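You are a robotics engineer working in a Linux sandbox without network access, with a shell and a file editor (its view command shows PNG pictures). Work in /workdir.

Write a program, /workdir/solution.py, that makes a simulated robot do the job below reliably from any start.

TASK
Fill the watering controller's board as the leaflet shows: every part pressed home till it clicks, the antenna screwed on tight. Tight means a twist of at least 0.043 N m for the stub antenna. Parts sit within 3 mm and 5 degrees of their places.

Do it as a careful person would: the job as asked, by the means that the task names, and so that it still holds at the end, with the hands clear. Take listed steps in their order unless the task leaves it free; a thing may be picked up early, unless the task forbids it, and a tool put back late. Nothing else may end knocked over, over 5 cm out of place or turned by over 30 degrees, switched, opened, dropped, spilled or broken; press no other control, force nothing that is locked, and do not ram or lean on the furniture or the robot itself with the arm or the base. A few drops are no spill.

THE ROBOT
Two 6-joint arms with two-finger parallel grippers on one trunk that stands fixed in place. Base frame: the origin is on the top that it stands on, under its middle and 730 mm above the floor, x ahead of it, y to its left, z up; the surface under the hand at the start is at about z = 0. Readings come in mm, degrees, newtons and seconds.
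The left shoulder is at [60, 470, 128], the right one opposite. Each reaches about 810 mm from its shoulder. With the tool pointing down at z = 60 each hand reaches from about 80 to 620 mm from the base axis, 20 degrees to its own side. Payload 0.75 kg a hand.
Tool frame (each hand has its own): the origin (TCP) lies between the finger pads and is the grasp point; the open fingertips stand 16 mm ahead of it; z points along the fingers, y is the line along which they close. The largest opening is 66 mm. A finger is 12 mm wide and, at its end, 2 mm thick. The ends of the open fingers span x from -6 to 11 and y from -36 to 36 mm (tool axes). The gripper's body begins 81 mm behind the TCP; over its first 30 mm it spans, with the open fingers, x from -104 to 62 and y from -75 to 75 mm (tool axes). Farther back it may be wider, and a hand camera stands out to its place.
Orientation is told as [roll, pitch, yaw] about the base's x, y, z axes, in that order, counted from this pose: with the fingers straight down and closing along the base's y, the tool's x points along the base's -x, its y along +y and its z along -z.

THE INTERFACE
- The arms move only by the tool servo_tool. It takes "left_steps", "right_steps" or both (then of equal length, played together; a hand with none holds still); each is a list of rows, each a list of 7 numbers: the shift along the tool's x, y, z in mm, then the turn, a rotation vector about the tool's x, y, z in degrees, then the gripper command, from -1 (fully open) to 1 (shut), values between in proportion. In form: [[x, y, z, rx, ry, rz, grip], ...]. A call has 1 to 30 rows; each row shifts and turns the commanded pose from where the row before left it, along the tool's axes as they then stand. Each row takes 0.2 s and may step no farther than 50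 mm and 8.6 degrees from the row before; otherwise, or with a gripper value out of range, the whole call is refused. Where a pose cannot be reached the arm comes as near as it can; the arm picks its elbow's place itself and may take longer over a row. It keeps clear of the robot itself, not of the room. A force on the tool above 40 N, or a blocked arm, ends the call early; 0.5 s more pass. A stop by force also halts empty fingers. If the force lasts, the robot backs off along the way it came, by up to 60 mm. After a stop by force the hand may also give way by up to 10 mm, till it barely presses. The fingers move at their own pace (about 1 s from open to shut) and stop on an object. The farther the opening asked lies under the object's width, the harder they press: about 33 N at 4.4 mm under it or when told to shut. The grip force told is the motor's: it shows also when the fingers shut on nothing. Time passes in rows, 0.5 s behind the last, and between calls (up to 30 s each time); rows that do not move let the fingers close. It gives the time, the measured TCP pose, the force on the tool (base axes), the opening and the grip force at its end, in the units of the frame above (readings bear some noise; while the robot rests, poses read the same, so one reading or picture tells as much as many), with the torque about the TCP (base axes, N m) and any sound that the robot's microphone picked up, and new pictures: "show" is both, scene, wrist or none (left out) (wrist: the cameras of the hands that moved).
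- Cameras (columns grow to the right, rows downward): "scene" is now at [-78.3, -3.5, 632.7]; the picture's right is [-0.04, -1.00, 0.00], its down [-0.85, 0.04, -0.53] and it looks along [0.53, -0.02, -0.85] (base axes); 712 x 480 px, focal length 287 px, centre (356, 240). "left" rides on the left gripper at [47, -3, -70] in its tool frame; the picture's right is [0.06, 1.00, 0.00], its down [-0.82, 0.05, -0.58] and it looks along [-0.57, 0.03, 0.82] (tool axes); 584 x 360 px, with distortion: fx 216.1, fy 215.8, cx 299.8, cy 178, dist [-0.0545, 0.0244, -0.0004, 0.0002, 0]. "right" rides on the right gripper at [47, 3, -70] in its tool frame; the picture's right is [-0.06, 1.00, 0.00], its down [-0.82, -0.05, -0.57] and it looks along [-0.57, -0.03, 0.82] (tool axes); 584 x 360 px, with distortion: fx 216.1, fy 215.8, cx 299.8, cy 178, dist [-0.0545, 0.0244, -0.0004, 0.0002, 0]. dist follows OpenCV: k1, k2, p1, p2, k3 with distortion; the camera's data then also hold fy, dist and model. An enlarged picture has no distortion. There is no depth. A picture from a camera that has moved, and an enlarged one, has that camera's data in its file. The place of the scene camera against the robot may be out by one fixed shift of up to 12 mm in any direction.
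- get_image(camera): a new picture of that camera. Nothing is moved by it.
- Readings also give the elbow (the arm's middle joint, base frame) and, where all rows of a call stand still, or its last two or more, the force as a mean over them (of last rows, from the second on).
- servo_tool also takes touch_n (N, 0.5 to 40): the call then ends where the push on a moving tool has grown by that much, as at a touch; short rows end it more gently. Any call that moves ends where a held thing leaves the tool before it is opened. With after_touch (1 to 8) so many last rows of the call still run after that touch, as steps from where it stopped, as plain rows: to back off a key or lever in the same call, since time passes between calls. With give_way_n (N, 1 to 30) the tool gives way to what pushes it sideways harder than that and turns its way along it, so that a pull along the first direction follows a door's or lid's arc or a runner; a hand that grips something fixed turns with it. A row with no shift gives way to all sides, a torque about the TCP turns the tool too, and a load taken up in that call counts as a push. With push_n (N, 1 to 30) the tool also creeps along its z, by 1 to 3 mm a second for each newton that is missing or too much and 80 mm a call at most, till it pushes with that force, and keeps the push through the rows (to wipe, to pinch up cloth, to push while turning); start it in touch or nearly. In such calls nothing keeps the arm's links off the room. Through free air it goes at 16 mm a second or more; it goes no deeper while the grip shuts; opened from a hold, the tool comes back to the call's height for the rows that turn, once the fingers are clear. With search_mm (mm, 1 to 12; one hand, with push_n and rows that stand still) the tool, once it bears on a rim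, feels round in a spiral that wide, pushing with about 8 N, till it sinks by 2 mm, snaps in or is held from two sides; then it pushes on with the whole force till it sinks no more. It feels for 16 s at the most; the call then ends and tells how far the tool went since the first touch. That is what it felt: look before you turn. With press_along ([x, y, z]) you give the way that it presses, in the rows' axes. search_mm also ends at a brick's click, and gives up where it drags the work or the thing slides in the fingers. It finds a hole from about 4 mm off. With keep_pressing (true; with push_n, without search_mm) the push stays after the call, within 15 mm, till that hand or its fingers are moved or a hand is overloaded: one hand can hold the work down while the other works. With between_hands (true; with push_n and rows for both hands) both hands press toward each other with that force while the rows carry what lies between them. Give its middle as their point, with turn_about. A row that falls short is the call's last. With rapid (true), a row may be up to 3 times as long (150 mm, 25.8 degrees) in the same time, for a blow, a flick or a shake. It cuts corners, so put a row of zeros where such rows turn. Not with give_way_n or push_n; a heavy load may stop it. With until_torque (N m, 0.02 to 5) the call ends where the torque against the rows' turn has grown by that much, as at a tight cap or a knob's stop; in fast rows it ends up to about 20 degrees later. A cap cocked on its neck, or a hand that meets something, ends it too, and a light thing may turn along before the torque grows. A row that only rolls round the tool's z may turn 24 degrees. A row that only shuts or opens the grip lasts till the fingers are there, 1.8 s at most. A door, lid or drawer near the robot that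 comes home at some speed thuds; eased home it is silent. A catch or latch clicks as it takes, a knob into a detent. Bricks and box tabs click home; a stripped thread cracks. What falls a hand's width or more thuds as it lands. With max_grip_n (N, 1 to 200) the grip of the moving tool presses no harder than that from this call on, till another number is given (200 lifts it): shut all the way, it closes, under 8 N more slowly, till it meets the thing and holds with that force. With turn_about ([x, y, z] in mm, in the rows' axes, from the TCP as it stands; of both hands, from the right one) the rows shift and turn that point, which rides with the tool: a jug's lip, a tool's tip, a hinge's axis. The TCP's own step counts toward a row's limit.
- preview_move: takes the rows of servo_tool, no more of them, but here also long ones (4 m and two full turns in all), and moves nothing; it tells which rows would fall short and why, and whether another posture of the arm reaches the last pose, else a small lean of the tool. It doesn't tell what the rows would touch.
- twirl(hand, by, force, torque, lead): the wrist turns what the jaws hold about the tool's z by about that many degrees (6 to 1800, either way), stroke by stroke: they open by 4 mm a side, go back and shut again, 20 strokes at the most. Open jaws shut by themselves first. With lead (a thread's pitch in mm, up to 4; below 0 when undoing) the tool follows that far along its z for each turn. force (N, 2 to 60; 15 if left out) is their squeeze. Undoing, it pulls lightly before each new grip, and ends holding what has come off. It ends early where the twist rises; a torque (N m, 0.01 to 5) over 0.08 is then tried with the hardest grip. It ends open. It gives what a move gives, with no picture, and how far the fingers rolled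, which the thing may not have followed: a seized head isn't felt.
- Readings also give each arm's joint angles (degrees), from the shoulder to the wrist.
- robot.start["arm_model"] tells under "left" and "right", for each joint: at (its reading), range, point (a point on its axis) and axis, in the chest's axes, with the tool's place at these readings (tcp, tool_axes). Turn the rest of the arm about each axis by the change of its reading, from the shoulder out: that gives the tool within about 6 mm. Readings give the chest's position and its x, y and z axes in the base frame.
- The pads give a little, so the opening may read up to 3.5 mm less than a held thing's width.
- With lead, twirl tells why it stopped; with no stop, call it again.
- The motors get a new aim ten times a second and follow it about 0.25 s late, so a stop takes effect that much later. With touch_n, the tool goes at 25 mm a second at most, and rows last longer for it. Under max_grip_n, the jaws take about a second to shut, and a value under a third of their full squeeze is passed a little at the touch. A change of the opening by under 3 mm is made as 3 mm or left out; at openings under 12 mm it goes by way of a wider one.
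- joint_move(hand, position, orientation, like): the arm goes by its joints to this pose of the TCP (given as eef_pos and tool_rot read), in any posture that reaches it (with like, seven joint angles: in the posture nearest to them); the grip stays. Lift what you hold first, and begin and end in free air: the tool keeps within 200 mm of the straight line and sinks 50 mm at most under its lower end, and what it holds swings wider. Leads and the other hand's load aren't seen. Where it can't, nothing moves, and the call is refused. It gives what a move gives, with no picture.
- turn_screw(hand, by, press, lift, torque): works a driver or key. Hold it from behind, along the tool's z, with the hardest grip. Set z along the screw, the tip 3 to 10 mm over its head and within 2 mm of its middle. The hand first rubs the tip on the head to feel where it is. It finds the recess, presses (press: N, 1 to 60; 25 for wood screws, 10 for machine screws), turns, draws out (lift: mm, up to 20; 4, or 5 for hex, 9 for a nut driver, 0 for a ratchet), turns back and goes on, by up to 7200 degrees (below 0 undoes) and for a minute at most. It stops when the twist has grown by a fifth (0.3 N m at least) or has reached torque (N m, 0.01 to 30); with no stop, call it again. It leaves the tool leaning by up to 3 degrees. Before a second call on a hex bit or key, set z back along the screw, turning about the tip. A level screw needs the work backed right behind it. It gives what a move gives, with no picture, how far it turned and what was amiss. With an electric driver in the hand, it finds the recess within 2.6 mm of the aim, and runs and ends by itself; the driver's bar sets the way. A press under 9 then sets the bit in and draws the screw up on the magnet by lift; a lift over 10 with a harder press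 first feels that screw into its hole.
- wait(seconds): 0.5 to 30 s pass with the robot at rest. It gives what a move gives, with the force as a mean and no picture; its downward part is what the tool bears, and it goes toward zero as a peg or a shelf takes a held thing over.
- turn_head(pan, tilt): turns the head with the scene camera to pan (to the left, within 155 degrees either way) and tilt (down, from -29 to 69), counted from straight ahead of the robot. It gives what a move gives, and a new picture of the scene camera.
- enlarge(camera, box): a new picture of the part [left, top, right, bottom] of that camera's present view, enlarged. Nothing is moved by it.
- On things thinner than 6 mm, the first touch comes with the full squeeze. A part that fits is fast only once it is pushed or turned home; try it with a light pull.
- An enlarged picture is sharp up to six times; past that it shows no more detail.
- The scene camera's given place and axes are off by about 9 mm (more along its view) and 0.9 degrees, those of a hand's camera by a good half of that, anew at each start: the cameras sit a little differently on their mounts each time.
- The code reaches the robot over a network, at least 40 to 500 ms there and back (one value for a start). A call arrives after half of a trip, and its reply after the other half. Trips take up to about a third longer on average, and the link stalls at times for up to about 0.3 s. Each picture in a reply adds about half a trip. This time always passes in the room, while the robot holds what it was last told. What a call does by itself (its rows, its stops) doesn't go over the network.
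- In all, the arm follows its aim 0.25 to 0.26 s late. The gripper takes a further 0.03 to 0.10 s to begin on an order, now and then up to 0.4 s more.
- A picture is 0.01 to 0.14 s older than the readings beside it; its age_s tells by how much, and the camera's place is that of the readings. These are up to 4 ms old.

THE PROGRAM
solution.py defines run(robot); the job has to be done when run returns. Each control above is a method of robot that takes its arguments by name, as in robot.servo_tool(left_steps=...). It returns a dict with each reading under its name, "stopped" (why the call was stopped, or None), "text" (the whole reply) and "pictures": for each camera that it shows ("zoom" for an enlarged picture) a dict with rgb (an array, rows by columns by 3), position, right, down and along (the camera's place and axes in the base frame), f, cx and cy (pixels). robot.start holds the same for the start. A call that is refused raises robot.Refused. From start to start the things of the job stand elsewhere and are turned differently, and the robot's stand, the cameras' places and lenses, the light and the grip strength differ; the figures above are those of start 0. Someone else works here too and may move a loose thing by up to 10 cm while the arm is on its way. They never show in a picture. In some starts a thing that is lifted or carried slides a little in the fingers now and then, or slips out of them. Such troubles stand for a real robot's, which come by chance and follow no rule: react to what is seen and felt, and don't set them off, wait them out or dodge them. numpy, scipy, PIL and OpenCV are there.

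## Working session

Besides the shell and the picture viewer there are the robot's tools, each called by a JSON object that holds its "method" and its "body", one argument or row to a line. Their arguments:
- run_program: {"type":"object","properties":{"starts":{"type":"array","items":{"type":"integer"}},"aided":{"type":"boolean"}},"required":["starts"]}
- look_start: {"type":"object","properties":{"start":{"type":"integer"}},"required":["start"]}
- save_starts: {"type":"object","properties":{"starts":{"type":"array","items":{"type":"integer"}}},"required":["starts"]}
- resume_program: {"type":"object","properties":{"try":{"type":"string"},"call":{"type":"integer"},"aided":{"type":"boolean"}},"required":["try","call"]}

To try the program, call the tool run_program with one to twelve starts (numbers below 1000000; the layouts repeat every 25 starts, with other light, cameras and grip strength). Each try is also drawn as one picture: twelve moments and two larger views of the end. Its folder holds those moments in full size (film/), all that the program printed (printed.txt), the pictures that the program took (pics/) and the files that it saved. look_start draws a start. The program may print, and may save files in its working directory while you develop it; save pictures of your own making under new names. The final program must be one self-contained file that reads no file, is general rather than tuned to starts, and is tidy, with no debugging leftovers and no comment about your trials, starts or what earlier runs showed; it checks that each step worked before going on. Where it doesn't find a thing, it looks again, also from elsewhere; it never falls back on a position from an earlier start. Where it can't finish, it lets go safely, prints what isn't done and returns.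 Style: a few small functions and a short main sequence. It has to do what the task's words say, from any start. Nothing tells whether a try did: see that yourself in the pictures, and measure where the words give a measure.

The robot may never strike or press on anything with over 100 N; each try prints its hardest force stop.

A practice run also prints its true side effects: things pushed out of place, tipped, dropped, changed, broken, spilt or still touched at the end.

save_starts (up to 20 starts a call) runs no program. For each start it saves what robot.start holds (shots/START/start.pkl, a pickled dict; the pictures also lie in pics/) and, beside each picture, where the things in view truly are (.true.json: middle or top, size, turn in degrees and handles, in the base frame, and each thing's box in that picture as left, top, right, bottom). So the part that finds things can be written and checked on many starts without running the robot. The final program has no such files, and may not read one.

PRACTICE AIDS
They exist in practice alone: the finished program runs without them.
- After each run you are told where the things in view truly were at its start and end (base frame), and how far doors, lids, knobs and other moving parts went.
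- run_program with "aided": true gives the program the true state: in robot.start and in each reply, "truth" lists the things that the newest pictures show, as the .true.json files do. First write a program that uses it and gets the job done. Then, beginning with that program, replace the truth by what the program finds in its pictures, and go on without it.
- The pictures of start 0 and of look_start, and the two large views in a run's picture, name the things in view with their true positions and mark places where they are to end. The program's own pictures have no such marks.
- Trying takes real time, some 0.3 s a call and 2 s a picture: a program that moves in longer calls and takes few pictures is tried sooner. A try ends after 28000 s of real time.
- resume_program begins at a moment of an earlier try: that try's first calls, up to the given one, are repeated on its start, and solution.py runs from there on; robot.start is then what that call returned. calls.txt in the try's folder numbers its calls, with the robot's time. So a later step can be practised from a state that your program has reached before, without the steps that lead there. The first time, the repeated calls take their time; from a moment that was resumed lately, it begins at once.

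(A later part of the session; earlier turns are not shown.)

```bash
cd /workdir; cat src/a_geom.py src/b_shapes.py
```

```text
"""Fill the watering controller's board in the leaflet's order.

Every thing is described by a few convex solids. Pictures are fitted to these shapes,
which gives each pose against the camera; grips and moves are planned on the same
shapes. Lengths are in mm, poses are 4 x 4 matrices, and a_b is the pose of b in a.
"""
import functools
import itertools
import re
from dataclasses import dataclass, field

import cv2
import numpy as np
from numpy.linalg import inv, norm
from scipy.optimize import least_squares
from scipy.spatial import ConvexHull
from scipy.spatial.transform import Rotation


# ---------------------------------------------------------------- poses

UP = np.array([0, 0, 1.0])


def pose(at=(0, 0, 0), turn=np.eye(3)):
    T = np.eye(4)
    T[:3, :3], T[:3, 3] = turn, at
    return T


def rot(vector):
    """Rotation matrix of a rotation vector in degrees."""
    return cv2.Rodrigues(np.radians(np.array(vector, float)))[0]


def rotvec(R):
    return Rotation.from_matrix(R[:3, :3]).as_rotvec(degrees=True)


def apply(T, points):
    return np.asarray(points, float) @ T[:3, :3].T + T[:3, 3]


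def shifted(T, by):
    return pose(T[:3, 3] + by, T[:3, :3])


def offset(A, B):
    """The shift and the turn that take pose B to pose A."""
    return np.r_[A[:3, 3] - B[:3, 3], rotvec(A[:3, :3] @ B[:3, :3].T)]


def nudged(T, by):
    return pose(T[:3, 3] + by[:3], rot(by[3:]) @ T[:3, :3])


def apart(A, B):
    """Distance and angle between two poses."""
    return norm(offset(A, B).reshape(2, 3), axis=1)


def unit(v):
    return v / np.maximum(norm(v, axis=-1, keepdims=True), 1e-9)


def turn_onto(a, b):
    """The smallest rotation that takes direction a to direction b."""
    axis = np.cross(a, b)
    angle = np.degrees(np.arctan2(norm(axis), np.dot(a, b)))
    return rot(angle * (unit(axis) if norm(axis) > 1e-6 else np.array([1.0, 0, 0])))


def sigmoid(x):
    return 0.5 + 0.5 * np.tanh(0.5 * x)


# ---------------------------------------------------------------- solids

class Solid:
    """The convex hull of some corners, in one colour. Marks along its edges serve the fits."""

    def __init__(self, corners, colour, marked=True):
        self.corners, self.colour, self.marked = np.array(corners, float), colour, marked
        hull = ConvexHull(self.corners)
        self.planes, face = np.unique(hull.equations.round(5) + 0.0, axis=0, return_inverse=True)
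        edges = [(*np.delete(hull.simplices[i], k), face[i], face[j])
                 for i, near in enumerate(hull.neighbors) for k, j in enumerate(near)
                 if i < j and face[i] != face[j]]
        self.ends, sides = np.array(edges)[:, :2], np.array(edges)[:, 2:]
        self.sides = self.planes[sides, :3]
        self.middle = (self.corners.min(0) + self.corners.max(0)) / 2
        self.radius = norm(self.corners - self.middle, axis=1).max()

    def moved(self, T):
        other = object.__new__(Solid)
        other.__dict__.update(self.__dict__)
        normals = self.planes[:, :3] @ T[:3, :3].T
        other.planes = np.c_[normals, self.planes[:, 3] - normals @ T[:3, 3]]
        other.corners, other.middle = apply(T, self.corners), apply(T, self.middle)
        other.sides = self.sides @ T[:3, :3].T
        return other

    def marks(self, spacing):
        """Points along the edges: the edge of each and the share of the way along it."""
        length = norm(self.corners[self.ends[:, 1]] - self.corners[self.ends[:, 0]], axis=1)
        count = np.maximum(np.round(length / spacing).astype(int), 1)
        edge = np.repeat(np.arange(len(count)), count)
        return edge, (np.arange(count.sum()) - (np.cumsum(count) - count)[edge] + 0.5) / count[edge]

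    def along(self, edge, share):
        a, b = self.corners[self.ends[edge, 0]], self.corners[self.ends[edge, 1]]
        return a + (b - a) * share[:, None], b - a

    def distance(self, points):
        """Signed distance of points from the solid (a lower bound near its corners)."""
        return (points @ self.planes[:, :3].T + self.planes[:, 3]).max(-1)


def prism(outline, z0, z1, colour, marked=True):
    return Solid([(x, y, z) for z in (z0, z1) for x, y in outline], colour, marked)


def box(x, y, width, depth, z0, z1, colour, corner=0.0, marked=True):
    """A box around (x, y); its upright edges may be rounded with the radius `corner`."""
    outline = []
    for k, (sx, sy) in enumerate(((1, 1), (-1, 1), (-1, -1), (1, -1))):
        for angle in np.radians(90 * k + np.array([0, 30, 60, 90] if corner else [0])):
            outline.append((x + sx * (width / 2 - corner) + corner * np.cos(angle),
                            y + sy * (depth / 2 - corner) + corner * np.sin(angle)))
    return prism(outline, z0, z1, colour, marked)


def disc(x, y, across, z0, z1, colour, marked=True):
    angles = np.radians(np.arange(0, 360, 15))
    radius = across / 2 * 1.005
    return prism(np.c_[x + radius * np.cos(angles), y + radius * np.sin(angles)], z0, z1, colour, marked)


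def edge_points(solids, spacing):
    return np.vstack([s.along(*s.marks(spacing))[0] for s in solids] + [s.corners for s in solids])


def moved(solids, T):
    return [s.moved(T) for s in solids]


def cast(solids, eye, rays):
    """For unit rays from the eye: the solid that each meets first (or -1) and how far off."""
    first, depth = np.full(len(rays), -1), np.full(len(rays), np.inf)
    for k, s in enumerate(solids):
        to = s.middle - eye
        near = np.flatnonzero(rays @ to > np.sqrt(max(to @ to - s.radius ** 2, 0)) - 1e-6)
        if len(near):
            slope = s.planes[:, :3] @ rays[near].T + 1e-12
            reach = -(s.planes[:, :3] @ eye + s.planes[:, 3])[:, None] / slope
            enter = np.where(slope < 0, reach, 0).max(0)
            hit = (enter < np.where(slope > 0, reach, np.inf).min(0)) & (enter < depth[near])
            first[near[hit]], depth[near[hit]] = k, enter[hit]
    return first, depth


# ---------------------------------------------------------------- the kit

# Tinted surfaces: hue, least strength, spread of hue.
HUES = {'red': (20, 0.5, 20), 'blue': (-102, 0.45, 25), 'indigo': (-80, 0.4, 38), 'green': (162, 0.4, 22),
        'purple': (-65, 0.25, 24), 'yellow': (75, 0.5, 14), 'teal': (-145, 0.35, 22), 'orange': (50, 0.65, 15),
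        'pink': (-2, 0.3, 20), 'board': (180, 0.25, 30), 'brass': (65, 0.4, 20)}
# Grey surfaces: range of brightness, most tinge, and how well any tone may suit them in glare.
GREYS = {'black': (-9, -0.55, 0.55, 0), 'dark': (-9, -0.2, 0.45, 0), 'light': (-0.3, 9, 0.3, 0.1),
         'bright': (0.1, 9, 0.35, 0.3), 'grey': (-9, 9, 0.35, 0), 'gloss': (-9, -0.4, 0.3, 0.4),
         'steel': (-0.8, 9, 0.5, 0.5), 'screen': (-9, -0.4, 9, 0.5), 'any': (-9, 9, 9, 1)}
FINISHES = {'ribbed': 1, 'smooth': -1}  # grey surfaces told by their fine detail

BOARD_TOP, MAT_TOP = 24.0, 11.0
PLUG = 8.0  # height of a plug, which is also how deep it goes home
DECK = 9.6  # top of a module's circuit board


def resting_poses(solids):
    """The poses in which a shape lies on level ground at z = 0, each with its tipping angle."""
    corners = np.vstack([s.corners for s in solids])
    weight = np.average([s.middle for s in solids], 0, [ConvexHull(s.corners).volume for s in solids])
    rests = []
    for plane in Solid(corners, 'any').planes:
        T = pose(-plane[3] * UP, turn_onto(plane[:3], -UP))
        points, centre = apply(T, corners), apply(T, weight)
        foot = points[points[:, 2] < 0.02, :2] - centre[:2]
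        if np.linalg.svd(foot - foot.mean(0))[1][-1] > 0.5:
            margin = np.degrees(np.arctan2(-ConvexHull(foot).equations[:, 2].max(), centre[2]))
            if margin > 3:
                rests.append((T, margin))
    return sorted(rests, key=lambda rest: -rest[0][2, 2])


@dataclass
class Kind:
    """A kind of part. Its frame has z up from the plug's tip, and is the board's once seated."""
    solids: list
    holds: list  # the solids that may be gripped, first the one by which it is pressed home
    seats: list
    outline: tuple
    sockets: list
    colour: str
    depth: float = PLUG  # how far it goes down from where it meets its socket
    sits: float = 0.0  # height over the board once it is home
    round: bool = False
    turns: tuple = (0,)  # the turns about its z in which it is the same to its socket
    upright: int = 50  # how far the hand may lean against it while pressing it home

    def __post_init__(self):
        self.handle, self.corners = self.holds[0], np.vstack([s.corners for s in self.solids])
        self.middle = (self.corners.min(0) + self.corners.max(0)) / 2
        self.radius = norm(self.corners - self.middle, axis=1).max()
        self.skin = edge_points(self.solids, 4)
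        self.rests = resting_poses(self.solids)
        if self.round:
            self.rests = list({round(rest[0][2, 2], 1): rest for rest in self.rests}.values())


def module(size, colour, pins, seats, handle, *others):
    """A circuit board with a plug under each end; `pins` counts their columns, near end first."""
    plugs, sockets = [], []
    for side, count in zip((-1, 1), pins):
        offset, length = side * (max(size) / 2 - 5.5), count * 2.54 + 0.3
        x, y, w, d = (0, offset, length, 5.1) if size[1] > size[0] else (offset, 0, 5.1, length)
        plugs.append(box(x, y, w, d, 0, PLUG, 'black'))
        sockets.append(box(x, y, w + 4.2, d + 4.2, 0, 8.2, 'black'))
    solids = [box(0, 0, *size, PLUG, DECK, colour, 1.5), handle, *others, *plugs]
    return Kind(solids, [handle, solids[0]], seats, np.add(size, 1.6), sockets, colour)


def block(body, plug, colour, socket, seats, outline, *others, turns=(0,)):
    """A plain body on one plug. It can also be taken lengthwise, by its top and its plug's tip."""
    handle, core = box(0, 0, *body, plug[2], 21, colour, 1.0), box(0, 0, *plug[:2], 0, 21, colour)
    return Kind([handle, box(0, 0, *plug[:2], 0, plug[2], colour), *others], [handle, core], seats, outline,
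                [box(0, 0, plug[0] + 4.3, plug[1] + 4.3, 0, plug[2] + 0.2, socket)], colour, plug[2], turns=turns)


def label(x, y, width, depth):
    return box(x, y, width, depth, DECK, DECK + 0.02, 'any', marked=False)


def lid(x, y, width, depth, top):
    return box(x, y, width, depth, top - 0.05, top + 0.02, 'bright', 1.2, marked=False)


COLUMNS = (-112, -68, -24, 20)
KNOB, SLEEVE = disc(0, 0, 18.2, 0, 16, 'ribbed'), disc(0, 0, 12.6, 13, 30, 'dark')
KINDS = {
    'terminal block': block((20, 12), (18, 9, 8), 'green', 'green', [(x, 72) for x in COLUMNS], (23.6, 14.6),
                            *(box(x, -6, 3.5, 0.1, 10.6, 14.5, 'dark') for x in (-6, 0, 6))),
    'fuse': block((26, 12), (24, 10, 9), 'pink', 'black', [(64, 72)], (29.6, 15.6), turns=(0, 180)),
    'relay': module((26, 46), 'red', (3, 6), [(x, 26) for x in COLUMNS],
                    box(0, 2, 15.5, 19, DECK, 23.6, 'indigo'), label(0, -19, 19, 5)),
    'wireless board': module((26, 48), 'gloss', (5, 2), [(108, 24)],
                             box(0, 4, 17, 22, DECK, 17.6, 'steel', 1.2), lid(0, 4, 17, 22, 17.6),
                             label(0, -20, 14, 5)),
    'power module': module((24, 42), 'yellow', (7, 4), [(64, 26)], box(0, 1, 16, 16, DECK, 22.6, 'black'),
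                           disc(-5, 15, 7, DECK, 19.4, 'blue'), disc(5, 15, 7, DECK, 19.4, 'blue')),
    'soil board': module((22, 34), 'light', (2, 5), [(-17, -50)], box(0, 6, 10, 10, DECK, 18.6, 'blue'),
                         box(0, -5.4, 5, 5, DECK, 10.8, 'black')),
    'clock board': module((26, 38), 'blue', (5, 3), [(-60, -50)], disc(0, 4, 23, DECK, 15.1, 'black'),
                          disc(0, 4, 20, 15.1, 17.5, 'any'), label(0, -15, 21, 5)),
    'main controller': module((34, 60), 'purple', (7, 10), [(-108, -46)],
                              box(0, 4, 20, 22, DECK, 17.6, 'steel', 1.2), lid(0, 4, 20, 22, 17.6),
                              box(0, 25, 9, 7.5, DECK, 12.8, 'grey', 1.2)),
    'alarm': module((32, 22), 'orange', (3, 2), [(104, -27)], disc(0, 2.5, 14.9, DECK, 18.4, 'screen'),
                    label(0, -7.5, 20, 4)),
    'display': module((46, 38), 'teal', (5, 9), [(36, -50)], box(0, 2.5, 40, 27, DECK, 16.2, 'screen')),
    'knob': Kind([KNOB, disc(0, 0, 18.2, 16, 16.02, 'grey', False), disc(0, 0, 12, 16, 16.04, 'smooth', False),
                  disc(0, 0, 18.2, -0.02, 0, 'grey', False), disc(0, 0, 6.5, -0.04, 0, 'dark')],
                 [KNOB], [(82, -68), (118, -68)], (17.6, 17.6),
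                 [box(0, 0, 13, 13, 0, 6.5, 'light'), disc(0, 0, 5.8, 6.5, 16.7, 'light')], 'ribbed', 9.2, 7.5, True,
                 (0, 90, 180, 270), 20),
    'antenna': Kind([disc(0, 0, 15.8, 0, 13, 'brass'), SLEEVE, disc(0, 0, 8.6, 30, 62, 'dark')], [SLEEVE], [(108, 73)],
                    (15.6, 15.6), [disc(0, 0, 9.4, 0, 7, 'brass', False), disc(0, 0, 6.3, 7, 14, 'brass', False)],
                    'black', 6, 8, True, (0, 90, 180, 270), 0),
}


def board_solids():
    """The empty carrier board; its frame lies on the green face, x right and y away from the robot."""
    solids = [box(0, 0, 270, 184, -1.6, 0, 'board', 4), box(0, 0, 286, 200, -11.6, -7.6, 'any', 10, False)]
    for kind in KINDS.values():
        w, d = kind.outline
        for x, y in kind.seats:
            solids += moved(kind.sockets, pose((x, y, 0)))
            for side in (-1, 1):
                solids += [box(x + side * w / 2, y, 0.02, d, 0, 0.01, 'line'),
                           box(x, y + side * d / 2, w, 0.02, 0, 0.01, 'line')]
    return solids


BOARD = board_solids()
MAT = [box(0, 0, 800, 320, -MAT_TOP, 0, 'any')]
HOLDER = [box(0, 0, 44, 44, 0, 4, 'dark', 3), box(0, 0, 33.5, 33.5, 4, 14, 'dark')]
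IN_HOLDER = pose((0, 0, 4))
KINDS['holder'] = Kind(HOLDER + moved(KINDS['antenna'].solids, IN_HOLDER), HOLDER, [], (), [], 'dark')
KINDS['holder'].rests = KINDS['holder'].rests[:1]
```

```bash
cd /workdir; cat src/c_vision.py
```

```text
# ---------------------------------------------------------------- pictures

CONTRAST = np.float32([0.6, 0.6, 1, 0])  # how much each of a pixel's tones counts toward an edge


class View:
    """A picture without distortion, its colours balanced so that the bench is a grey of 1."""

    def __init__(self, picture, grey):
        self.picture, self.grey = picture, grey
        self.f, self.centre = picture['f'], np.array([picture['cx'] - 0.5, picture['cy'] - 0.5])
        self.rgb = picture['rgb'].astype(np.float32) / np.float32(grey)
        self.size = np.array(self.rgb.shape[1::-1])
        self.rough = roughness(self.rgb)
        self.tones = self.softened(0.7)

    def softened(self, blur):
        return np.dstack([tones(cv2.GaussianBlur(self.rgb, (0, 0), blur)), self.rough])

    def around(self, point, radius):
        """The part of the picture near a point, balanced on the bench right there."""
        low, high = (np.clip(self.pixels(point) + way * radius * self.f / point[2], 10 + 10 * way,
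                             self.size - 10 + 10 * way).astype(int) for way in (-1, 1))
        rgb = self.picture['rgb'][low[1]:high[1], low[0]:high[0]]
        cx, cy = self.centre + 0.5 - low
        return View(dict(self.picture, rgb=rgb, cx=cx, cy=cy), bench_grey(rgb, self.grey))

    def pixels(self, points):
        points = np.asarray(points, float)
        return self.centre + self.f * points[..., :2] / np.maximum(points[..., 2:], 1)

    def rays(self, pixels):
        flat = (np.asarray(pixels, float) - self.centre) / self.f
        return unit(np.concatenate([flat, np.ones_like(flat[..., :1])], -1))

    def shows(self, pixels, margin=0):
        return ((pixels >= margin) & (pixels <= self.size - 1 - margin)).all(-1)


def sampled(image, pixels):
    return cv2.remap(image, np.float32(pixels), None, cv2.INTER_LINEAR, borderMode=cv2.BORDER_REPLICATE)


def camera_pose(picture):
    axes = np.c_[picture['right'], picture['down'], picture['along']]
    return pose(picture['position'], Rotation.from_matrix(axes).as_matrix())


def tones(rgb):
    """Two chroma values and the logarithm of the brightness."""
    r, g, b = np.moveaxis(np.float32(rgb), -1, 0)
    level = (r + g + b) / 3 + 0.12
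    return np.stack([(r - g) / level, (r + g - 2 * b) / (np.float32(1.732) * level), np.log(level / 1.12)], -1)


def roughness(rgb):
    """The strength of fine detail, as a multiple of the picture's grain."""
    light = np.log(rgb.mean(2) + np.float32(0.12))
    detail = cv2.GaussianBlur(light, (0, 0), 0.6) - cv2.GaussianBlur(light, (0, 0), 1.6)
    strength = cv2.GaussianBlur(abs(detail), (0, 0), 1.8)
    return strength / max(np.percentile(strength[::3, ::3], 25), 0.002)


def bench_grey(rgb, usual=None):
    """The colour of the plain surfaces in a picture; the usual one where there are too few."""
    pixels = np.float32(rgb[::3, ::3]).reshape(-1, 3) + 1
    balanced = pixels if usual is None else pixels / usual
    level = balanced.mean(1)
    plain = (np.ptp(balanced, axis=1) < 0.4 * level) & (level > np.percentile(level, 35))
    return np.median(pixels[plain], axis=0) if usual is None or plain.mean() > 0.25 else usual


def likeness(tone, colour):
    """How well these tones suit a surface of that colour, from 0 to 1, in shade or glare."""
    strength, light = np.hypot(tone[..., 0], tone[..., 1]), tone[..., 2]
    if colour in FINISHES:
        return sigmoid(FINISHES[colour] * (tone[..., 3] - 2.8) / 0.4) * sigmoid((0.35 - strength) / 0.05)
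    if colour in GREYS:
        low, high, tinge, least = GREYS[colour]
        like = sigmoid((light - low) / 0.1) * sigmoid((high - light) / 0.1) * sigmoid((tinge - strength) / 0.05)
        return np.maximum(like, least * sigmoid((max(tinge, 0.3) - strength) / 0.05))
    hue, weakest, spread = HUES[colour]
    weakest = np.maximum(weakest * np.exp(-1.6 * np.maximum(light + 0.5, 0)), 0.13)
    off = (np.degrees(np.arctan2(tone[..., 1], tone[..., 0])) - hue + 180) % 360 - 180
    return sigmoid((strength - weakest) / (0.2 * weakest)) * np.exp(-0.5 * (off / spread) ** 4)


# ---------------------------------------------------------------- fitting shapes to edges

@dataclass
class Edges:
    """Marks on a shape's visible edges, and the evidence for an edge on a line across each."""
    points: np.ndarray
    pixels: np.ndarray
    normals: np.ndarray
    evidence: np.ndarray
    weight: np.ndarray
    source: np.ndarray


def visible_marks(view, solids, cam_thing, hiding, spacing):
    """Marks on the edges that the camera sees, with the solids on their inner and outer side."""
    eye, found = inv(cam_thing)[:3, 3], []
    for k, s in enumerate(solids):
        middle = apply(cam_thing, s.middle)
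        if s.marked and view.shows(view.pixels(middle), -1.5 * view.f * s.radius / max(middle[2], 1)):
            gap = spacing * norm(middle) / view.f
            edge, share = s.marks(gap)
            points, way = s.along(edge, share)
            facing = (s.sides[edge] * (eye - points)[:, None]).sum(2) > 0
            sharp = (s.sides[edge].prod(1).sum(1) < 0.5) & (s.colour != 'line')
            keep = facing.any(1) & (sharp | ~facing.all(1))
            found.append(np.c_[points, way, s.sides[edge].sum(1), np.minimum(norm(way, axis=1) / gap, 1),
                               np.full(len(edge), k), edge, share][keep])
    found = np.vstack(found) if found else np.zeros((0, 13))
    found = found[view.shows(view.pixels(apply(cam_thing, found[:, :3])), 3)]
    points, way = found[:, :3], unit(found[:, 3:6])
    sight = unit(points - eye)
    out = unit(np.cross(sight, way))
    out *= np.where((out * found[:, 6:9]).sum(1) < 0, -1, 1)[:, None]
    far = norm(points - eye, axis=1)
    everything = solids + moved(hiding, inv(cam_thing))
    aside = out * 1.5 / view.f
    first, depth = cast(everything, eye, np.vstack([sight, unit(sight - aside), unit(sight + aside)]))
    first, depth = first.reshape(3, -1), depth.reshape(3, -1)
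    keep = (depth[0] > far - 0.15) & (first[1:] < len(solids)).all(0)
    return found[keep], out[keep], first[1, keep], first[2, keep]


def find_edges(view, solids, cam_thing, hiding, reach, spacing):
    found, out, inner, outer = visible_marks(view, solids, cam_thing, hiding, spacing)
    if len(found) < 8:
        return None
    points = found[:, :3]
    pixels = view.pixels(apply(cam_thing, points))
    tangents = unit(view.pixels(apply(cam_thing, points + 0.1 * unit(found[:, 3:6]))) - pixels)
    normals = tangents[:, ::-1] * [1, -1]
    outward = view.pixels(apply(cam_thing, points + 0.1 * out)) - pixels
    normals *= np.where((normals * outward).sum(1) < 0, -1, 1)[:, None]
    line = pixels[:, None] + np.arange(-reach - 3, reach + 4)[None, :, None] * normals[:, None]
    tone = sum(sampled(view.tones, line + side * tangents[:, None]) for side in (-1.5, 0, 1.5)) / 3

    def across(values, by):
        return values[:, 3 + by:values.shape[1] - 3 + by]

    def suits(solid_index, by):
        result = np.zeros((len(points), 2 * reach + 1))
        for colour in set(colours[solid_index]) - {None, 'line'}:
            rows = colours[solid_index] == colour
            result[rows] = likeness(across(tone, by)[rows], colour)
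        return result

    colours = np.array([s.colour for s in solids] + [None])
    step = norm((across(tone, 1) - across(tone, -1)) * CONTRAST, axis=2)
    inside, outside = suits(inner, -3), np.where(outer[:, None] < 0, 1 - 0.7 * suits(inner, 3), suits(outer, 3))
    crease = colours[inner] == colours[outer]
    evidence = step / (step + 0.08) * (0.25 + 0.75 * inside) * (0.4 + 0.6 * outside)
    printed = colours[found[:, 10].astype(int)] == 'line'
    light = tone[..., 2]
    ridge = np.maximum(across(light, 0) - np.maximum(across(light, -3), across(light, 3)), 0)
    evidence[printed] = (ridge / (ridge + 0.25))[printed]
    sharpness = np.where(printed[:, None], across(light, 0), step)
    peak = (sharpness >= np.roll(sharpness, 1, 1)) & (sharpness > np.roll(sharpness, -1, 1))
    before, after = np.roll(sharpness, 1, 1), np.roll(sharpness, -1, 1)
    exact = np.arange(-reach, reach + 1) + np.clip(
        0.5 * (before - after) / np.minimum(before - 2 * sharpness + after, -1e-6), -0.5, 0.5)
    peak[:, [0, -1]] = False
    weight = found[:, 9] * np.where(crease & ~printed, 0.35, 1)
    return Edges(points, pixels, normals, np.stack([evidence * peak * view.shows(across(line, 0)), exact]),
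                 weight, found[:, 10:])


def match_edges(view, edges, cam_thing, blur):
    """For each mark the likeliest edge: the miss in pixels, its trust, and the miss's slopes."""
    points = apply(cam_thing, edges.points)
    miss = edges.evidence[1] - ((view.pixels(points) - edges.pixels) * edges.normals).sum(1)[:, None]
    trust = edges.evidence[0] ** 2 * np.exp(-0.5 * (miss / blur) ** 2)
    rows, best = np.arange(len(points)), trust.argmax(1)
    pull = np.c_[edges.normals, -(edges.normals * points[:, :2]).sum(1) / points[:, 2]] * view.f / points[:, 2:]
    slopes = np.c_[pull, np.radians(np.cross(points - cam_thing[:3, 3], pull))]
    return miss[rows, best], trust[rows, best] / (trust[rows, best] + 0.04), slopes


@dataclass
class Fit:
    pose: np.ndarray
    score: float = 0.0
    marks: float = 0.0
    spread: np.ndarray = field(default_factory=lambda: 1e4 * np.eye(6))  # covariance of `offset`
    merit: float = 0.0


def doubt(shift, turn, up=UP, height=None, tilt=None):
    """What is known of a pose beforehand: to so many mm and degrees, and better against `up`."""
    along, prior = np.outer(up, up), np.zeros((6, 6))
    prior[:3, :3] = along / (height or shift) ** 2 + (np.eye(3) - along) / shift ** 2
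    prior[3:, 3:] = along / turn ** 2 + (np.eye(3) - along) / (tilt or turn) ** 2
    return prior


def fit(view, solids, guess, reach, prior, hiding=(), spacing=7):
    """Refine a pose in the camera's frame; its edges may lie up to `reach` pixels off."""
    T, hiding = guess, list(hiding)
    for reach in [r for r in (reach, reach // 2) if r > 4] + [4, 3]:
        edges = find_edges(view, solids, T, hiding, reach, spacing)
        if edges is None:
            return Fit(guess)
        for blur in np.maximum(reach * np.array([0.6, 0.45, 0.35, 0.25]), 0.8):
            miss, trust, slopes = match_edges(view, edges, T, blur)
            weight = trust * edges.weight / (1 + (miss / blur) ** 2) / blur ** 2 * 0.25
            normal = slopes.T @ (slopes * weight[:, None]) + prior
            step = np.linalg.solve(normal, slopes.T @ (weight * miss) - prior @ offset(T, guess))
            T = pose(T[:3, 3] + step[:3], rot(step[3:]) @ T[:3, :3])
    trust = match_edges(view, edges, T, 0.8)[1]
    return Fit(T, np.average(trust, weights=edges.weight), edges.weight.sum(), inv(normal))


# ---------------------------------------------------------------- searching

def edge_directions(image, faint):
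    """Cosine and sine of twice each edge's direction; edges under `faint` fade out."""
    gx, gy = (np.atleast_3d(cv2.Sobel(image, cv2.CV_32F, *order, scale=0.25)) for order in ((1, 0), (0, 1)))
    xx, yy, xy = (gx * gx).sum(2), (gy * gy).sum(2), (gx * gy).sum(2)
    return (xx - yy) / (xx + yy + faint ** 2), 2 * xy / (xx + yy + faint ** 2)


class Patch:
    """A coarse cut-out of a view, against which a shape is tried in many poses."""

    def __init__(self, view, point, radius, grain=1.0):
        self.view, self.step = view, max(grain * view.f / point[2], 1.0)
        ticks = np.arange(-int(radius / grain), int(radius / grain) + 1) * self.step
        self.grid = view.pixels(point) + np.stack(np.meshgrid(ticks, ticks), -1)
        self.tones = sampled(view.softened(0.4 * self.step), self.grid)
        self.known = np.float32(view.shows(self.grid))
        self.votes = {}
        self.lines = [line * self.known for line in edge_directions(self.tones * CONTRAST, 0.1)]

    def hide(self, solids):
        first = cast(solids, np.zeros(3), self.view.rays(self.grid).reshape(-1, 3))[0]
        self.known *= first.reshape(self.known.shape) < 0
        self.lines = [line * self.known for line in self.lines]

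    def vote(self, colour):
        if colour not in self.votes:
            like = likeness(self.tones, colour)
            common = np.average(like, weights=self.known + 1e-6)
            self.votes[colour] = np.float32(np.log((0.9 * like + 0.1) / (0.9 * max(common, 0.2) + 0.1)) * self.known)
        return self.votes[colour]

    def scores(self, solids, cam_thing):
        """The shape's score at every shift within the patch, and where in that it stands now."""
        view = self.view
        corners = view.pixels(apply(cam_thing, np.vstack([s.corners for s in solids])))
        low = np.clip((corners.min(0) - self.grid[0, 0]) / self.step - 1, 0, len(self.grid) - 2).astype(int)
        high = np.clip((corners.max(0) - self.grid[0, 0]) / self.step + 3, low + 2, len(self.grid)).astype(int)
        pixels = self.grid[low[1]:high[1], low[0]:high[0]]
        thing_cam = inv(cam_thing)
        first = cast(solids, thing_cam[:3, 3], view.rays(pixels).reshape(-1, 3) @ thing_cam[:3, :3].T)[0]
        colours = sorted({s.colour for s in solids})
        drawn = np.array([colours.index(s.colour) for s in solids] + [-1])[first].reshape(pixels.shape[:2])
        areas = np.float32(drawn[..., None] == np.arange(len(colours)))
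        layers = [(self.vote(c), areas[..., k]) for k, c in enumerate(colours)]
        layers += [(3 * seen, line) for seen, line in zip(self.lines, edge_directions(areas, 0.4))]
        return sum(cv2.matchTemplate(seen, drawing, cv2.TM_CCORR) for seen, drawing in layers), low

    def score(self, solids, cam_thing):
        scores, (column, row) = self.scores(solids, cam_thing)
        return scores[row, column]

    def best_place(self, solids, cam_thing):
        """Slide the shape over the patch: the best score, and the pose carried to that place."""
        scores, now = self.scores(solids, cam_thing)
        _, score, _, place = cv2.minMaxLoc(scores)
        centre = self.view.pixels(cam_thing[:3, 3])
        swing = turn_onto(*self.view.rays([centre, centre + (place - now) * self.step]))
        return score, pose(turn=swing) @ cam_thing
```

```bash
cd /workdir; cat src/d_kine.py src/e_robot.py src/f_calibrate.py
```

```text
# ---------------------------------------------------------------- the arms' kinematics

SIDES = {'left': -1, 'right': 1}
DOWN = np.diag([-1.0, 1, -1])
UPPER_ARM, CRANK, FOREARM, HAND = 305.94, 11.31, 300.0, 199.8
LIMITS = np.array([[-175, -104, 2, -175, -105, -175], [175, 70, 178, 175, 126, 175]])


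def shoulder(side):
    return np.array([60, -470 * side, 128.0])


def links(q, side):
    """The elbow, the wrist and the tool's pose at these joint angles."""
    swing = rot([0, 0, side * q[0]])
    elbow = shoulder(side) + swing @ rot([0, q[1] + CRANK, 0])[:, 2] * UPPER_ARM
    forearm = swing @ rot([0, q[1] + q[2], 0])
    wrist = elbow + FOREARM * forearm[:, 2]
    R = forearm @ rot([0, 0, side * q[3]]) @ rot([0, q[4], 0]) @ rot([0, 0, side * q[5]])
    return elbow, wrist, pose(wrist + HAND * R[:, 2], R)


def forward(q, side):
    return links(q, side)[2]


def inverse(T, side):
    """Joint angles for tool poses, elbow up and wrist bent down; NaN where out of reach."""
    R = T[..., :3, :3]
    x, y, z = np.moveaxis(T[..., :3, 3] - HAND * R[..., 2] - shoulder(side), -1, 0)
    swing, span, slope = np.arctan2(y, x), np.sqrt(x * x + y * y + z * z), np.arctan2(np.hypot(x, y), z)
    with np.errstate(invalid='ignore'):
        upper = slope - np.arccos((UPPER_ARM ** 2 + span ** 2 - FOREARM ** 2) / (2 * UPPER_ARM * span))
        fore = slope + np.arccos((FOREARM ** 2 + span ** 2 - UPPER_ARM ** 2) / (2 * FOREARM * span))
    cs, ss, cf, sf = np.cos(swing), np.sin(swing), np.cos(fore), np.sin(fore)
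    axes = np.stack([cs * cf, ss * cf, -sf, -ss, cs, 0 * cs, cs * sf, ss * sf, cf], -1)
    M = axes.reshape(R.shape) @ R
    crank = np.radians(CRANK)
    return np.degrees(np.stack([
        side * swing, upper - crank, fore - upper + crank, side * np.arctan2(M[..., 1, 2], M[..., 0, 2]),
        np.arccos(np.clip(M[..., 2, 2], -1, 1)), side * np.arctan2(M[..., 2, 1], -M[..., 2, 0])], -1))


def slack(q, side):
    """How far gravity bends each joint, and how far friction lets it trail its aim."""
    elbow, wrist, T = links(q, side)
    hand, origin = wrist + 90 * T[:3, 2], shoulder(side)
    hinge, roll = rot([0, 0, side * q[0]])[:, 1], unit(wrist - elbow)

    def lever(point, pivot, axis):
        return np.cross(point - pivot, -UP) @ axis / 1000

    upper = 0.9 * lever(elbow, origin, hinge) + 0.5 * lever(wrist, origin, hinge) + lever(hand, origin, hinge)
    fore = 0.5 * lever(wrist, elbow, hinge) + lever(hand, elbow, hinge)
    sag = [0, 1.26 * upper, fore, 4.5 * side * lever(hand, wrist, roll),
           2.8 * lever(hand, wrist, unit(np.cross(roll, T[:3, 2]))), 0]
    return np.array(sag), np.array([0.135, 0.2 + 0.7 * abs(upper), 0.24, 0.11, 0.16, 0.08])


def yielding(q, side, point, force):
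    """How far the joints' aims must lead for the tool to press with `force` at a point of its own."""
    here = apply(forward(q, side), point)
    levers = np.array([apply(forward(q + 0.01 * axis, side), point) - here for axis in np.eye(6)])
    return levers @ force / np.radians(0.01) / 1000 * [0.6, 0.2, 0.24, 1.8, 1.1, 4]


# ---------------------------------------------------------------- the gripper's shape

TIP = np.array([3.55, 0, 15.9])  # middle of the fingers' end edges


def finger(gap, way, *sections):
    return Solid([(x, way * (gap / 2 + y), z) for z, xs, ys in sections for x in xs for y in ys], 'dark')


def fingers(gap):
    end, back = (15.9, (-1.44, 8.55), (-0.08, 1.5)), (-42, (-23, 20), (5.9, 28))
    return [finger(gap, way, end, back) for way in (-1, 1)]


def finger_roots(gap):
    return [finger(gap, way, (-28, (-18, 18), (4, 22)), (-40, (-30, 30), (4, 28)), (-78, (-30, 30), (4, 30)))
            for way in (-1, 1)]


HAND_BODY = [box(0, 0, 42, 152, -101, -76, 'dark'), box(51, 0, 26, 32, -95, -66, 'dark'),
             Solid([(x, y, z) for x, z in ((-30, -100), (-106, -98), (-116, -112), (-75, -140), (-30, -135))
                    for y in (-26, 26)], 'dark'),
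             box(0, 0, 84, 84, -235, -85, 'dark', 25)]
FINGER_POINTS = edge_points(fingers(0.2), 5)
BODY_POINTS = edge_points(HAND_BODY[:3] + finger_roots(30), 18)
BODY_POINTS = np.vstack([BODY_POINTS, edge_points(HAND_BODY[3:], 40)])


# ---------------------------------------------------------------- the robot

class Trouble(Exception):
    """A step did not go as planned."""


class Rig:
    """The link to the robot, with its newest readings."""

    def __init__(self, robot):
        self.robot, self.readings, self.sounds = robot, dict(robot.start), []
        self.lenses = dict(robot.start['pictures'])
        self.greys = {camera: bench_grey(picture['rgb']) for camera, picture in self.lenses.items()}

    def call(self, name, **arguments):
        try:
            reply = getattr(self.robot, name)(**arguments)
        except self.robot.Refused as refusal:
            raise Trouble(f'{name} was refused: {refusal}')
        self.readings.update(reply)
        for heard in re.findall('heard:.*', reply['text']):
            self.sounds += re.findall('snap|click|pop|crack', heard)
        return reply

    @property
    def latched(self):
        """Whether the last sound since the list was cleared was that of a part going home."""
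        return self.sounds[-1:] in (['snap'], ['click'])

    def zoom(self, camera, point, focal):
        """An enlarged view around a point in the camera's frame, with about that focal length."""
        lens = self.lenses[camera]
        size = np.array(lens['rgb'].shape[1::-1])
        half = size / 2 * min(lens['f'] / focal, 1)
        middle = np.clip([lens['cx'], lens['cy']] + lens['f'] * point[:2] / point[2], half, size - half)
        reply = self.call('enlarge', camera=camera, box=[*map(float, np.r_[middle - half, middle + half])])
        return View(reply['pictures']['zoom'], self.greys[camera])


class Arm:
    """One arm. Poses are true ones in the world; joint angles are as the motors read them."""
    LOW, HIGH = np.array([-30, -60, 20, -120, 15, -171]), np.array([150, 67, 153, 120, 121, 171])

    def __init__(self, rig, hand):
        self.rig, self.hand, self.side = rig, hand, SIDES[hand]
        self.base, self.zero = np.eye(4), np.zeros(6)
        self.local = np.eye(4)  # correction from what the hand's camera saw where it now is
        self.mount = self.told_mount = inv(self.read_pose) @ camera_pose(rig.lenses[hand])
        self.aim, self.trail, self.grip = None, np.zeros(6), -1.0
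        self.parked = False
        self.part = self.held = None  # the part in the hand, and its pose there

    def reading(self, name):
        return self.rig.readings[f'{self.hand}_{name}']

    @property
    def read_pose(self):
        turn = Rotation.from_euler('xyz', self.reading('tool_rot'), degrees=True).as_matrix()
        return pose(self.reading('eef_pos'), turn @ DOWN)

    @property
    def q(self):
        q, coarse = inverse(self.read_pose, self.side), np.delete(self.reading('joint angles'), 2)
        return q if (abs(q - coarse) < 2).all() else coarse

    @property
    def tool(self):
        return self.tool_at(self.q)

    @property
    def camera(self):
        return self.tool @ self.mount

    def tool_at(self, q):
        return self.local @ self.base @ forward(q + self.zero, self.side)

    def joints(self, T):
        return inverse(inv(self.local @ self.base) @ T, self.side) - self.zero

    def strain(self, T):
        """How near poses come to the joints' limits or to a stretched arm; infinite beyond."""
        q = self.joints(T)
        room = np.nan_to_num(np.minimum(q - self.LOW, self.HIGH - q), nan=-1).min(-1)
        return np.where(room > 0, 3 * np.exp(-abs(room) / 9), np.inf)

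    def look(self, point, focal):
        return self.rig.zoom(self.hand, apply(inv(self.camera), point), focal)

    def own_fingers(self):
        """The fingers in the camera's frame."""
        gap = self.reading('finger_gap')
        return moved(fingers(gap + 1) + finger_roots(gap), inv(self.mount))

    def jump(self, q):
        """Go by the joints, through free air."""
        sag, band = slack(q, self.side)
        self.trail = np.clip((q - self.q) / band / 2, -1, 1)
        aim = q - sag + band * self.trail
        T = forward(aim, self.side)
        angles = Rotation.from_matrix(T[:3, :3] @ DOWN).as_euler('xyz', degrees=True)
        self.aim, self.parked = None, False
        reply = self.rig.call('joint_move', hand=self.hand, position=T[:3, 3].tolist(),
                              orientation=angles.tolist(), like=np.insert(aim, 2, 0).tolist())
        if reply['stopped']:
            raise Trouble(reply['stopped'])
        self.aim = aim

    def servo(self, steps, **options):
        """Play steps of the tool (shift and turn) with the present grip."""
        rows = [[*map(float, step), self.grip] for step in steps]
        aim, self.aim, self.parked = self.aim, None, False
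        for first in range(0, len(rows), 30):
            reply = self.rig.call('servo_tool', **{f'{self.hand}_steps': rows[first:first + 30]}, **options)
            if reply['stopped']:
                raise Trouble(reply['stopped'])
            aim = None if 'out of reach' in reply['text'] else aim
        self.aim = aim

    def follow(self, path):
        """Lead the joints along a path, aiming off by what they will sag and trail."""
        q = self.q
        sag, band = slack(q, self.side)
        surplus = 0 if self.aim is None else self.aim - (q - sag + band * self.trail)
        aim, steps = q - sag + band * self.trail + surplus, []
        for target in path:
            sag, band = slack(target, self.side)
            way = np.clip((target - q) / 0.12, -1, 1) ** 3
            self.trail = self.trail * (1 - abs(way)) + way
            surplus = surplus * np.exp(-(np.abs(target - q).max() / 3) ** 2)
            q, last, aim = target, aim, target - sag + band * self.trail + surplus
            steps += steps_between(forward(last, self.side), forward(aim, self.side))
        self.servo(steps + [np.zeros(6)])
        self.aim = aim if self.aim is not None and abs(self.q - q).max() < 4 else None

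    def lead(self, *leads):
        """Move the joints' aims on from where they are now by each of these angles, as for a push."""
        aim = self.q if self.aim is None else self.aim
        poses = [forward(aim + by, self.side) for by in (0, *leads)]
        self.servo([step for a, b in zip(poses, poses[1:]) for step in steps_between(a, b)] + [np.zeros(6)])
        self.aim = None if self.aim is None else aim + leads[-1]

    def pushing(self, force):
        """The lead with which the foot of the held part presses with that force."""
        return yielding(self.q, self.side, self.held[:3, 3], force)

    def relax(self):
        """Take the load off whatever the hand touches."""
        if self.aim is not None:
            self.trail = np.zeros(6)
            self.lead(self.q - slack(self.q, self.side)[0] - self.aim)

    def glide(self, T, pace=20):
        """Go the straight way to a pose, `pace` mm in each row."""
        start = self.tool
        count = int(max(apart(start, T) / (pace, 6))) + 1
        path = self.joints(np.array([nudged(start, offset(T, start) * k / count) for k in range(1, count + 1)]))
        if not ((path > self.LOW - 6) & (path < self.HIGH + 3)).all():
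            raise Trouble('the way leads out of reach')
        self.follow(path)

    def raised(self, q, terrain):
        """The posture lifted from the shoulder till the hand and its load are well over everything."""
        points, floor = np.vstack([BODY_POINTS, finger_points(self.reading('finger_gap'))]), 80
        if self.part:
            points, floor = np.vstack([points, apply(self.held, self.part.kind.corners)]), 58
        for _ in range(4):
            T = self.tool_at(q)
            rise = max(15 - terrain.clearance(apply(T, points), 24), floor - apply(T, points)[:, 2].min(), 0)
            q = q - np.eye(6)[1] * np.degrees(min(rise, 60) / norm(T[:2, 3] - shoulder(self.side)[:2]))
        return q

    def travel(self, end, terrain):
        """Go up, across, and down to another posture."""
        def leg(a, b, pace):
            count = int(max(*apart(self.tool_at(a), self.tool_at(b)) / (pace, 7.5), abs(b - a).max() / 7.5)) + 1
            return list(np.linspace(a, b, count + 1)[1:])

        high = self.raised(self.q, terrain), self.raised(end, terrain)
        if self.aim is None:
            self.follow(leg(self.q, high[0], 25))
            self.jump(self.raised(high[0] - np.eye(6)[1] * 4, terrain))
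        across = [self.raised(q, terrain) for q in leg(*high, 38)]
        self.follow(leg(self.q, high[0], 25) + across + leg(high[1], end, 20))

    def miss(self, T):
        """How far the fingertips are from where this pose has them."""
        return apply(self.tool, TIP) - apply(T, TIP)

    def set_gap(self, gap, **options):
        self.grip = float(np.clip(1 - gap / 33, -1, 1))
        self.servo([np.zeros(6)], **options)


def steps_between(A, B):
    """Equal steps from one pose to another, each short enough for one row."""
    length, angle = apart(A, B)
    count = int(max(length / 48, angle / 8.4)) + 1
    poses = [nudged(A, offset(B, A) * k / count) for k in range(count + 1)]
    return [offset(inv(a) @ b, np.eye(4)) for a, b in zip(poses, poses[1:])]


# ---------------------------------------------------------------- calibration

BOARD_BULK = [s for s in BOARD if s.colour not in ('line', 'any')]
# Views of the board for one arm: place aimed at on its own side, distance, turn and lean of the hand.
SIGHTS = [((40, 0), 200, 0, (0, 0)), ((60, 20), 110, 0, (0, 10)), ((80, -30), 100, -80, (-25, 0)),
          ((20, 30), 100, 10, (20, -25)), ((90, 40), 100, 80, (25, 15)), ((60, -40), 100, 165, (0, -20)),
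          ((90, 0), 90, 120, (-10, 30))]


def parking(arm):
    return inverse(pose((250, -520 * arm.side, 330), DOWN), arm.side)


def on_level(camera, rays, height):
    """Where rays of a camera meet a level plane."""
    rays = rays @ camera[:3, :3].T
    return camera[:3, 3] + rays * (height - camera[2, 3]) / np.minimum(rays[..., 2:], -0.05)


def level(T):
    """The board's pose with the tilt and the height that it must have."""
    return pose((*T[:2, 3], BOARD_TOP), turn_onto(T[:3, 2], UP) @ T[:3, :3])


def board_guesses(view, camera):
    """Poses of the board that suit the large green patches in the picture."""
    green = np.uint8((likeness(view.tones, 'board') > 0.5) & (norm(view.tones[..., :2], axis=2) > 0.25))
    green = cv2.morphologyEx(cv2.morphologyEx(green, cv2.MORPH_OPEN, np.ones((3, 3))), cv2.MORPH_CLOSE, np.ones((5, 5)))
    for outline in cv2.findContours(green, cv2.RETR_EXTERNAL, cv2.CHAIN_APPROX_SIMPLE)[0]:
        ground = on_level(camera, view.rays(outline[:, 0]), BOARD_TOP)
        middle, size, angle = cv2.minAreaRect(np.float32(ground[:, :2]))
        if 200 < max(size) < 350 and 130 < min(size) < 260:
            angle += 90 * (size[1] > size[0])
            yield from (pose((*middle, BOARD_TOP), rot([0, 0, angle + half])) for half in (0, 180))


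def search_board(view, guess, hiding, radius, seated=()):
    """Fit the board where the guess may be out by `radius` mm and some degrees."""
    ray = view.rays(view.size / 2)
    centre = ray * (guess[:3, 3] @ guess[:3, 2]) / (ray @ guess[:3, 2])
    span = 0.5 * centre[2] * view.size[1] / view.f + 30
    patch = Patch(view, centre, span + radius, span / 60)
    patch.hide(hiding)
    near = [s for s in [*BOARD_BULK, *seated]
            if norm(apply(guess, s.middle) - centre) + s.radius < span * 1.3 or span > 130]
    tries = [patch.best_place(near, pose(turn=rot(ray * turn)) @ guess) for turn in (-6, -3, 0, 3, 6)] if near else []
    return fit(view, [*BOARD, *seated], max(tries, key=lambda t: t[0], default=(0, guess))[1], 20, doubt(20, 20), hiding)


def see_fingers(arm):
    """The fit of the open fingers in the hand's own picture, if it is a good one."""
    view = arm.look(apply(arm.tool, (0, 0, 5)), 420)
    found = fit(view, fingers(arm.reading('finger_gap')), inv(arm.mount), 40, doubt(5, 1))
    note('fingers', found.score)  #D
    return [found] if found.score > 0.7 else []


def sight_poses(arm, board):
    """The places of SIGHTS with the hand's pose for each, leaning outward as far as its reach needs."""
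    for (u, v), distance, turn, lean in SIGHTS:
        target = apply(board, (arm.side * u, v, 0))
        outward = unit(np.cross(target - shoulder(arm.side), UP))
        for extra in (0, 10, 20, 30, 40):
            R = rot(outward * extra) @ rot([-arm.side * lean[0], lean[1], 0]) @ rot([0, 0, -arm.side * turn]) @ DOWN
            T = pose(target - R[:, 2] * distance, R)
            if arm.strain(T) < 2:
                yield target, T
                break


def calibrate(arm, board):
    """Learn the joints' zero errors and the camera's true place from views of board and fingers."""
    sights, tips = [], []

    def adopt(x):
        arm.base, arm.zero, arm.mount = pose(x[:3]), x[3:9], arm.told_mount @ nudged(np.eye(4), x[9:])
        return x

    def whitened(T, found, floor):
        spread = found.spread + np.diag(np.repeat(np.square(floor), 3))
        return np.linalg.solve(np.linalg.cholesky(spread), offset(T, found.pose))

    def misses(x):
        adopt(x)
        return np.concatenate(
            [x / [15, 15, 3, 1, 0.4, 0.4, 2, 2, 2, 4, 4, 4, 0.7, 0.7, 0.7]]
            + [whitened(inv(arm.tool_at(q) @ arm.mount) @ board, found, (0.4, 0.12)) for q, found in sights]
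            + [whitened(inv(arm.mount), found, (0.1, 0.1)) for found in tips])

    x = adopt(np.zeros(15))
    for target, T in sight_poses(arm, board):
        arm.jump(arm.joints(T))
        if not tips:
            tips = see_fingers(arm)
            x = adopt(least_squares(misses, x).x)
        view = arm.look(target, 260 if T[2, 3] > 170 else 380)
        found = search_board(view, inv(arm.camera) @ board, arm.own_fingers(), 50 if len(sights) < 3 else 20)
        note('sight', found.score)  #D
        if found.score > 0.55:
            sights.append((arm.q, found))
        x = adopt(least_squares(misses, x, loss='soft_l1').x)
    note('calibrated', arm.hand, x, np.sqrt(np.mean(misses(x)[15:] ** 2)) if sights else 0)  #D
    return len(tips) > 0 and len(sights) >= 4
```

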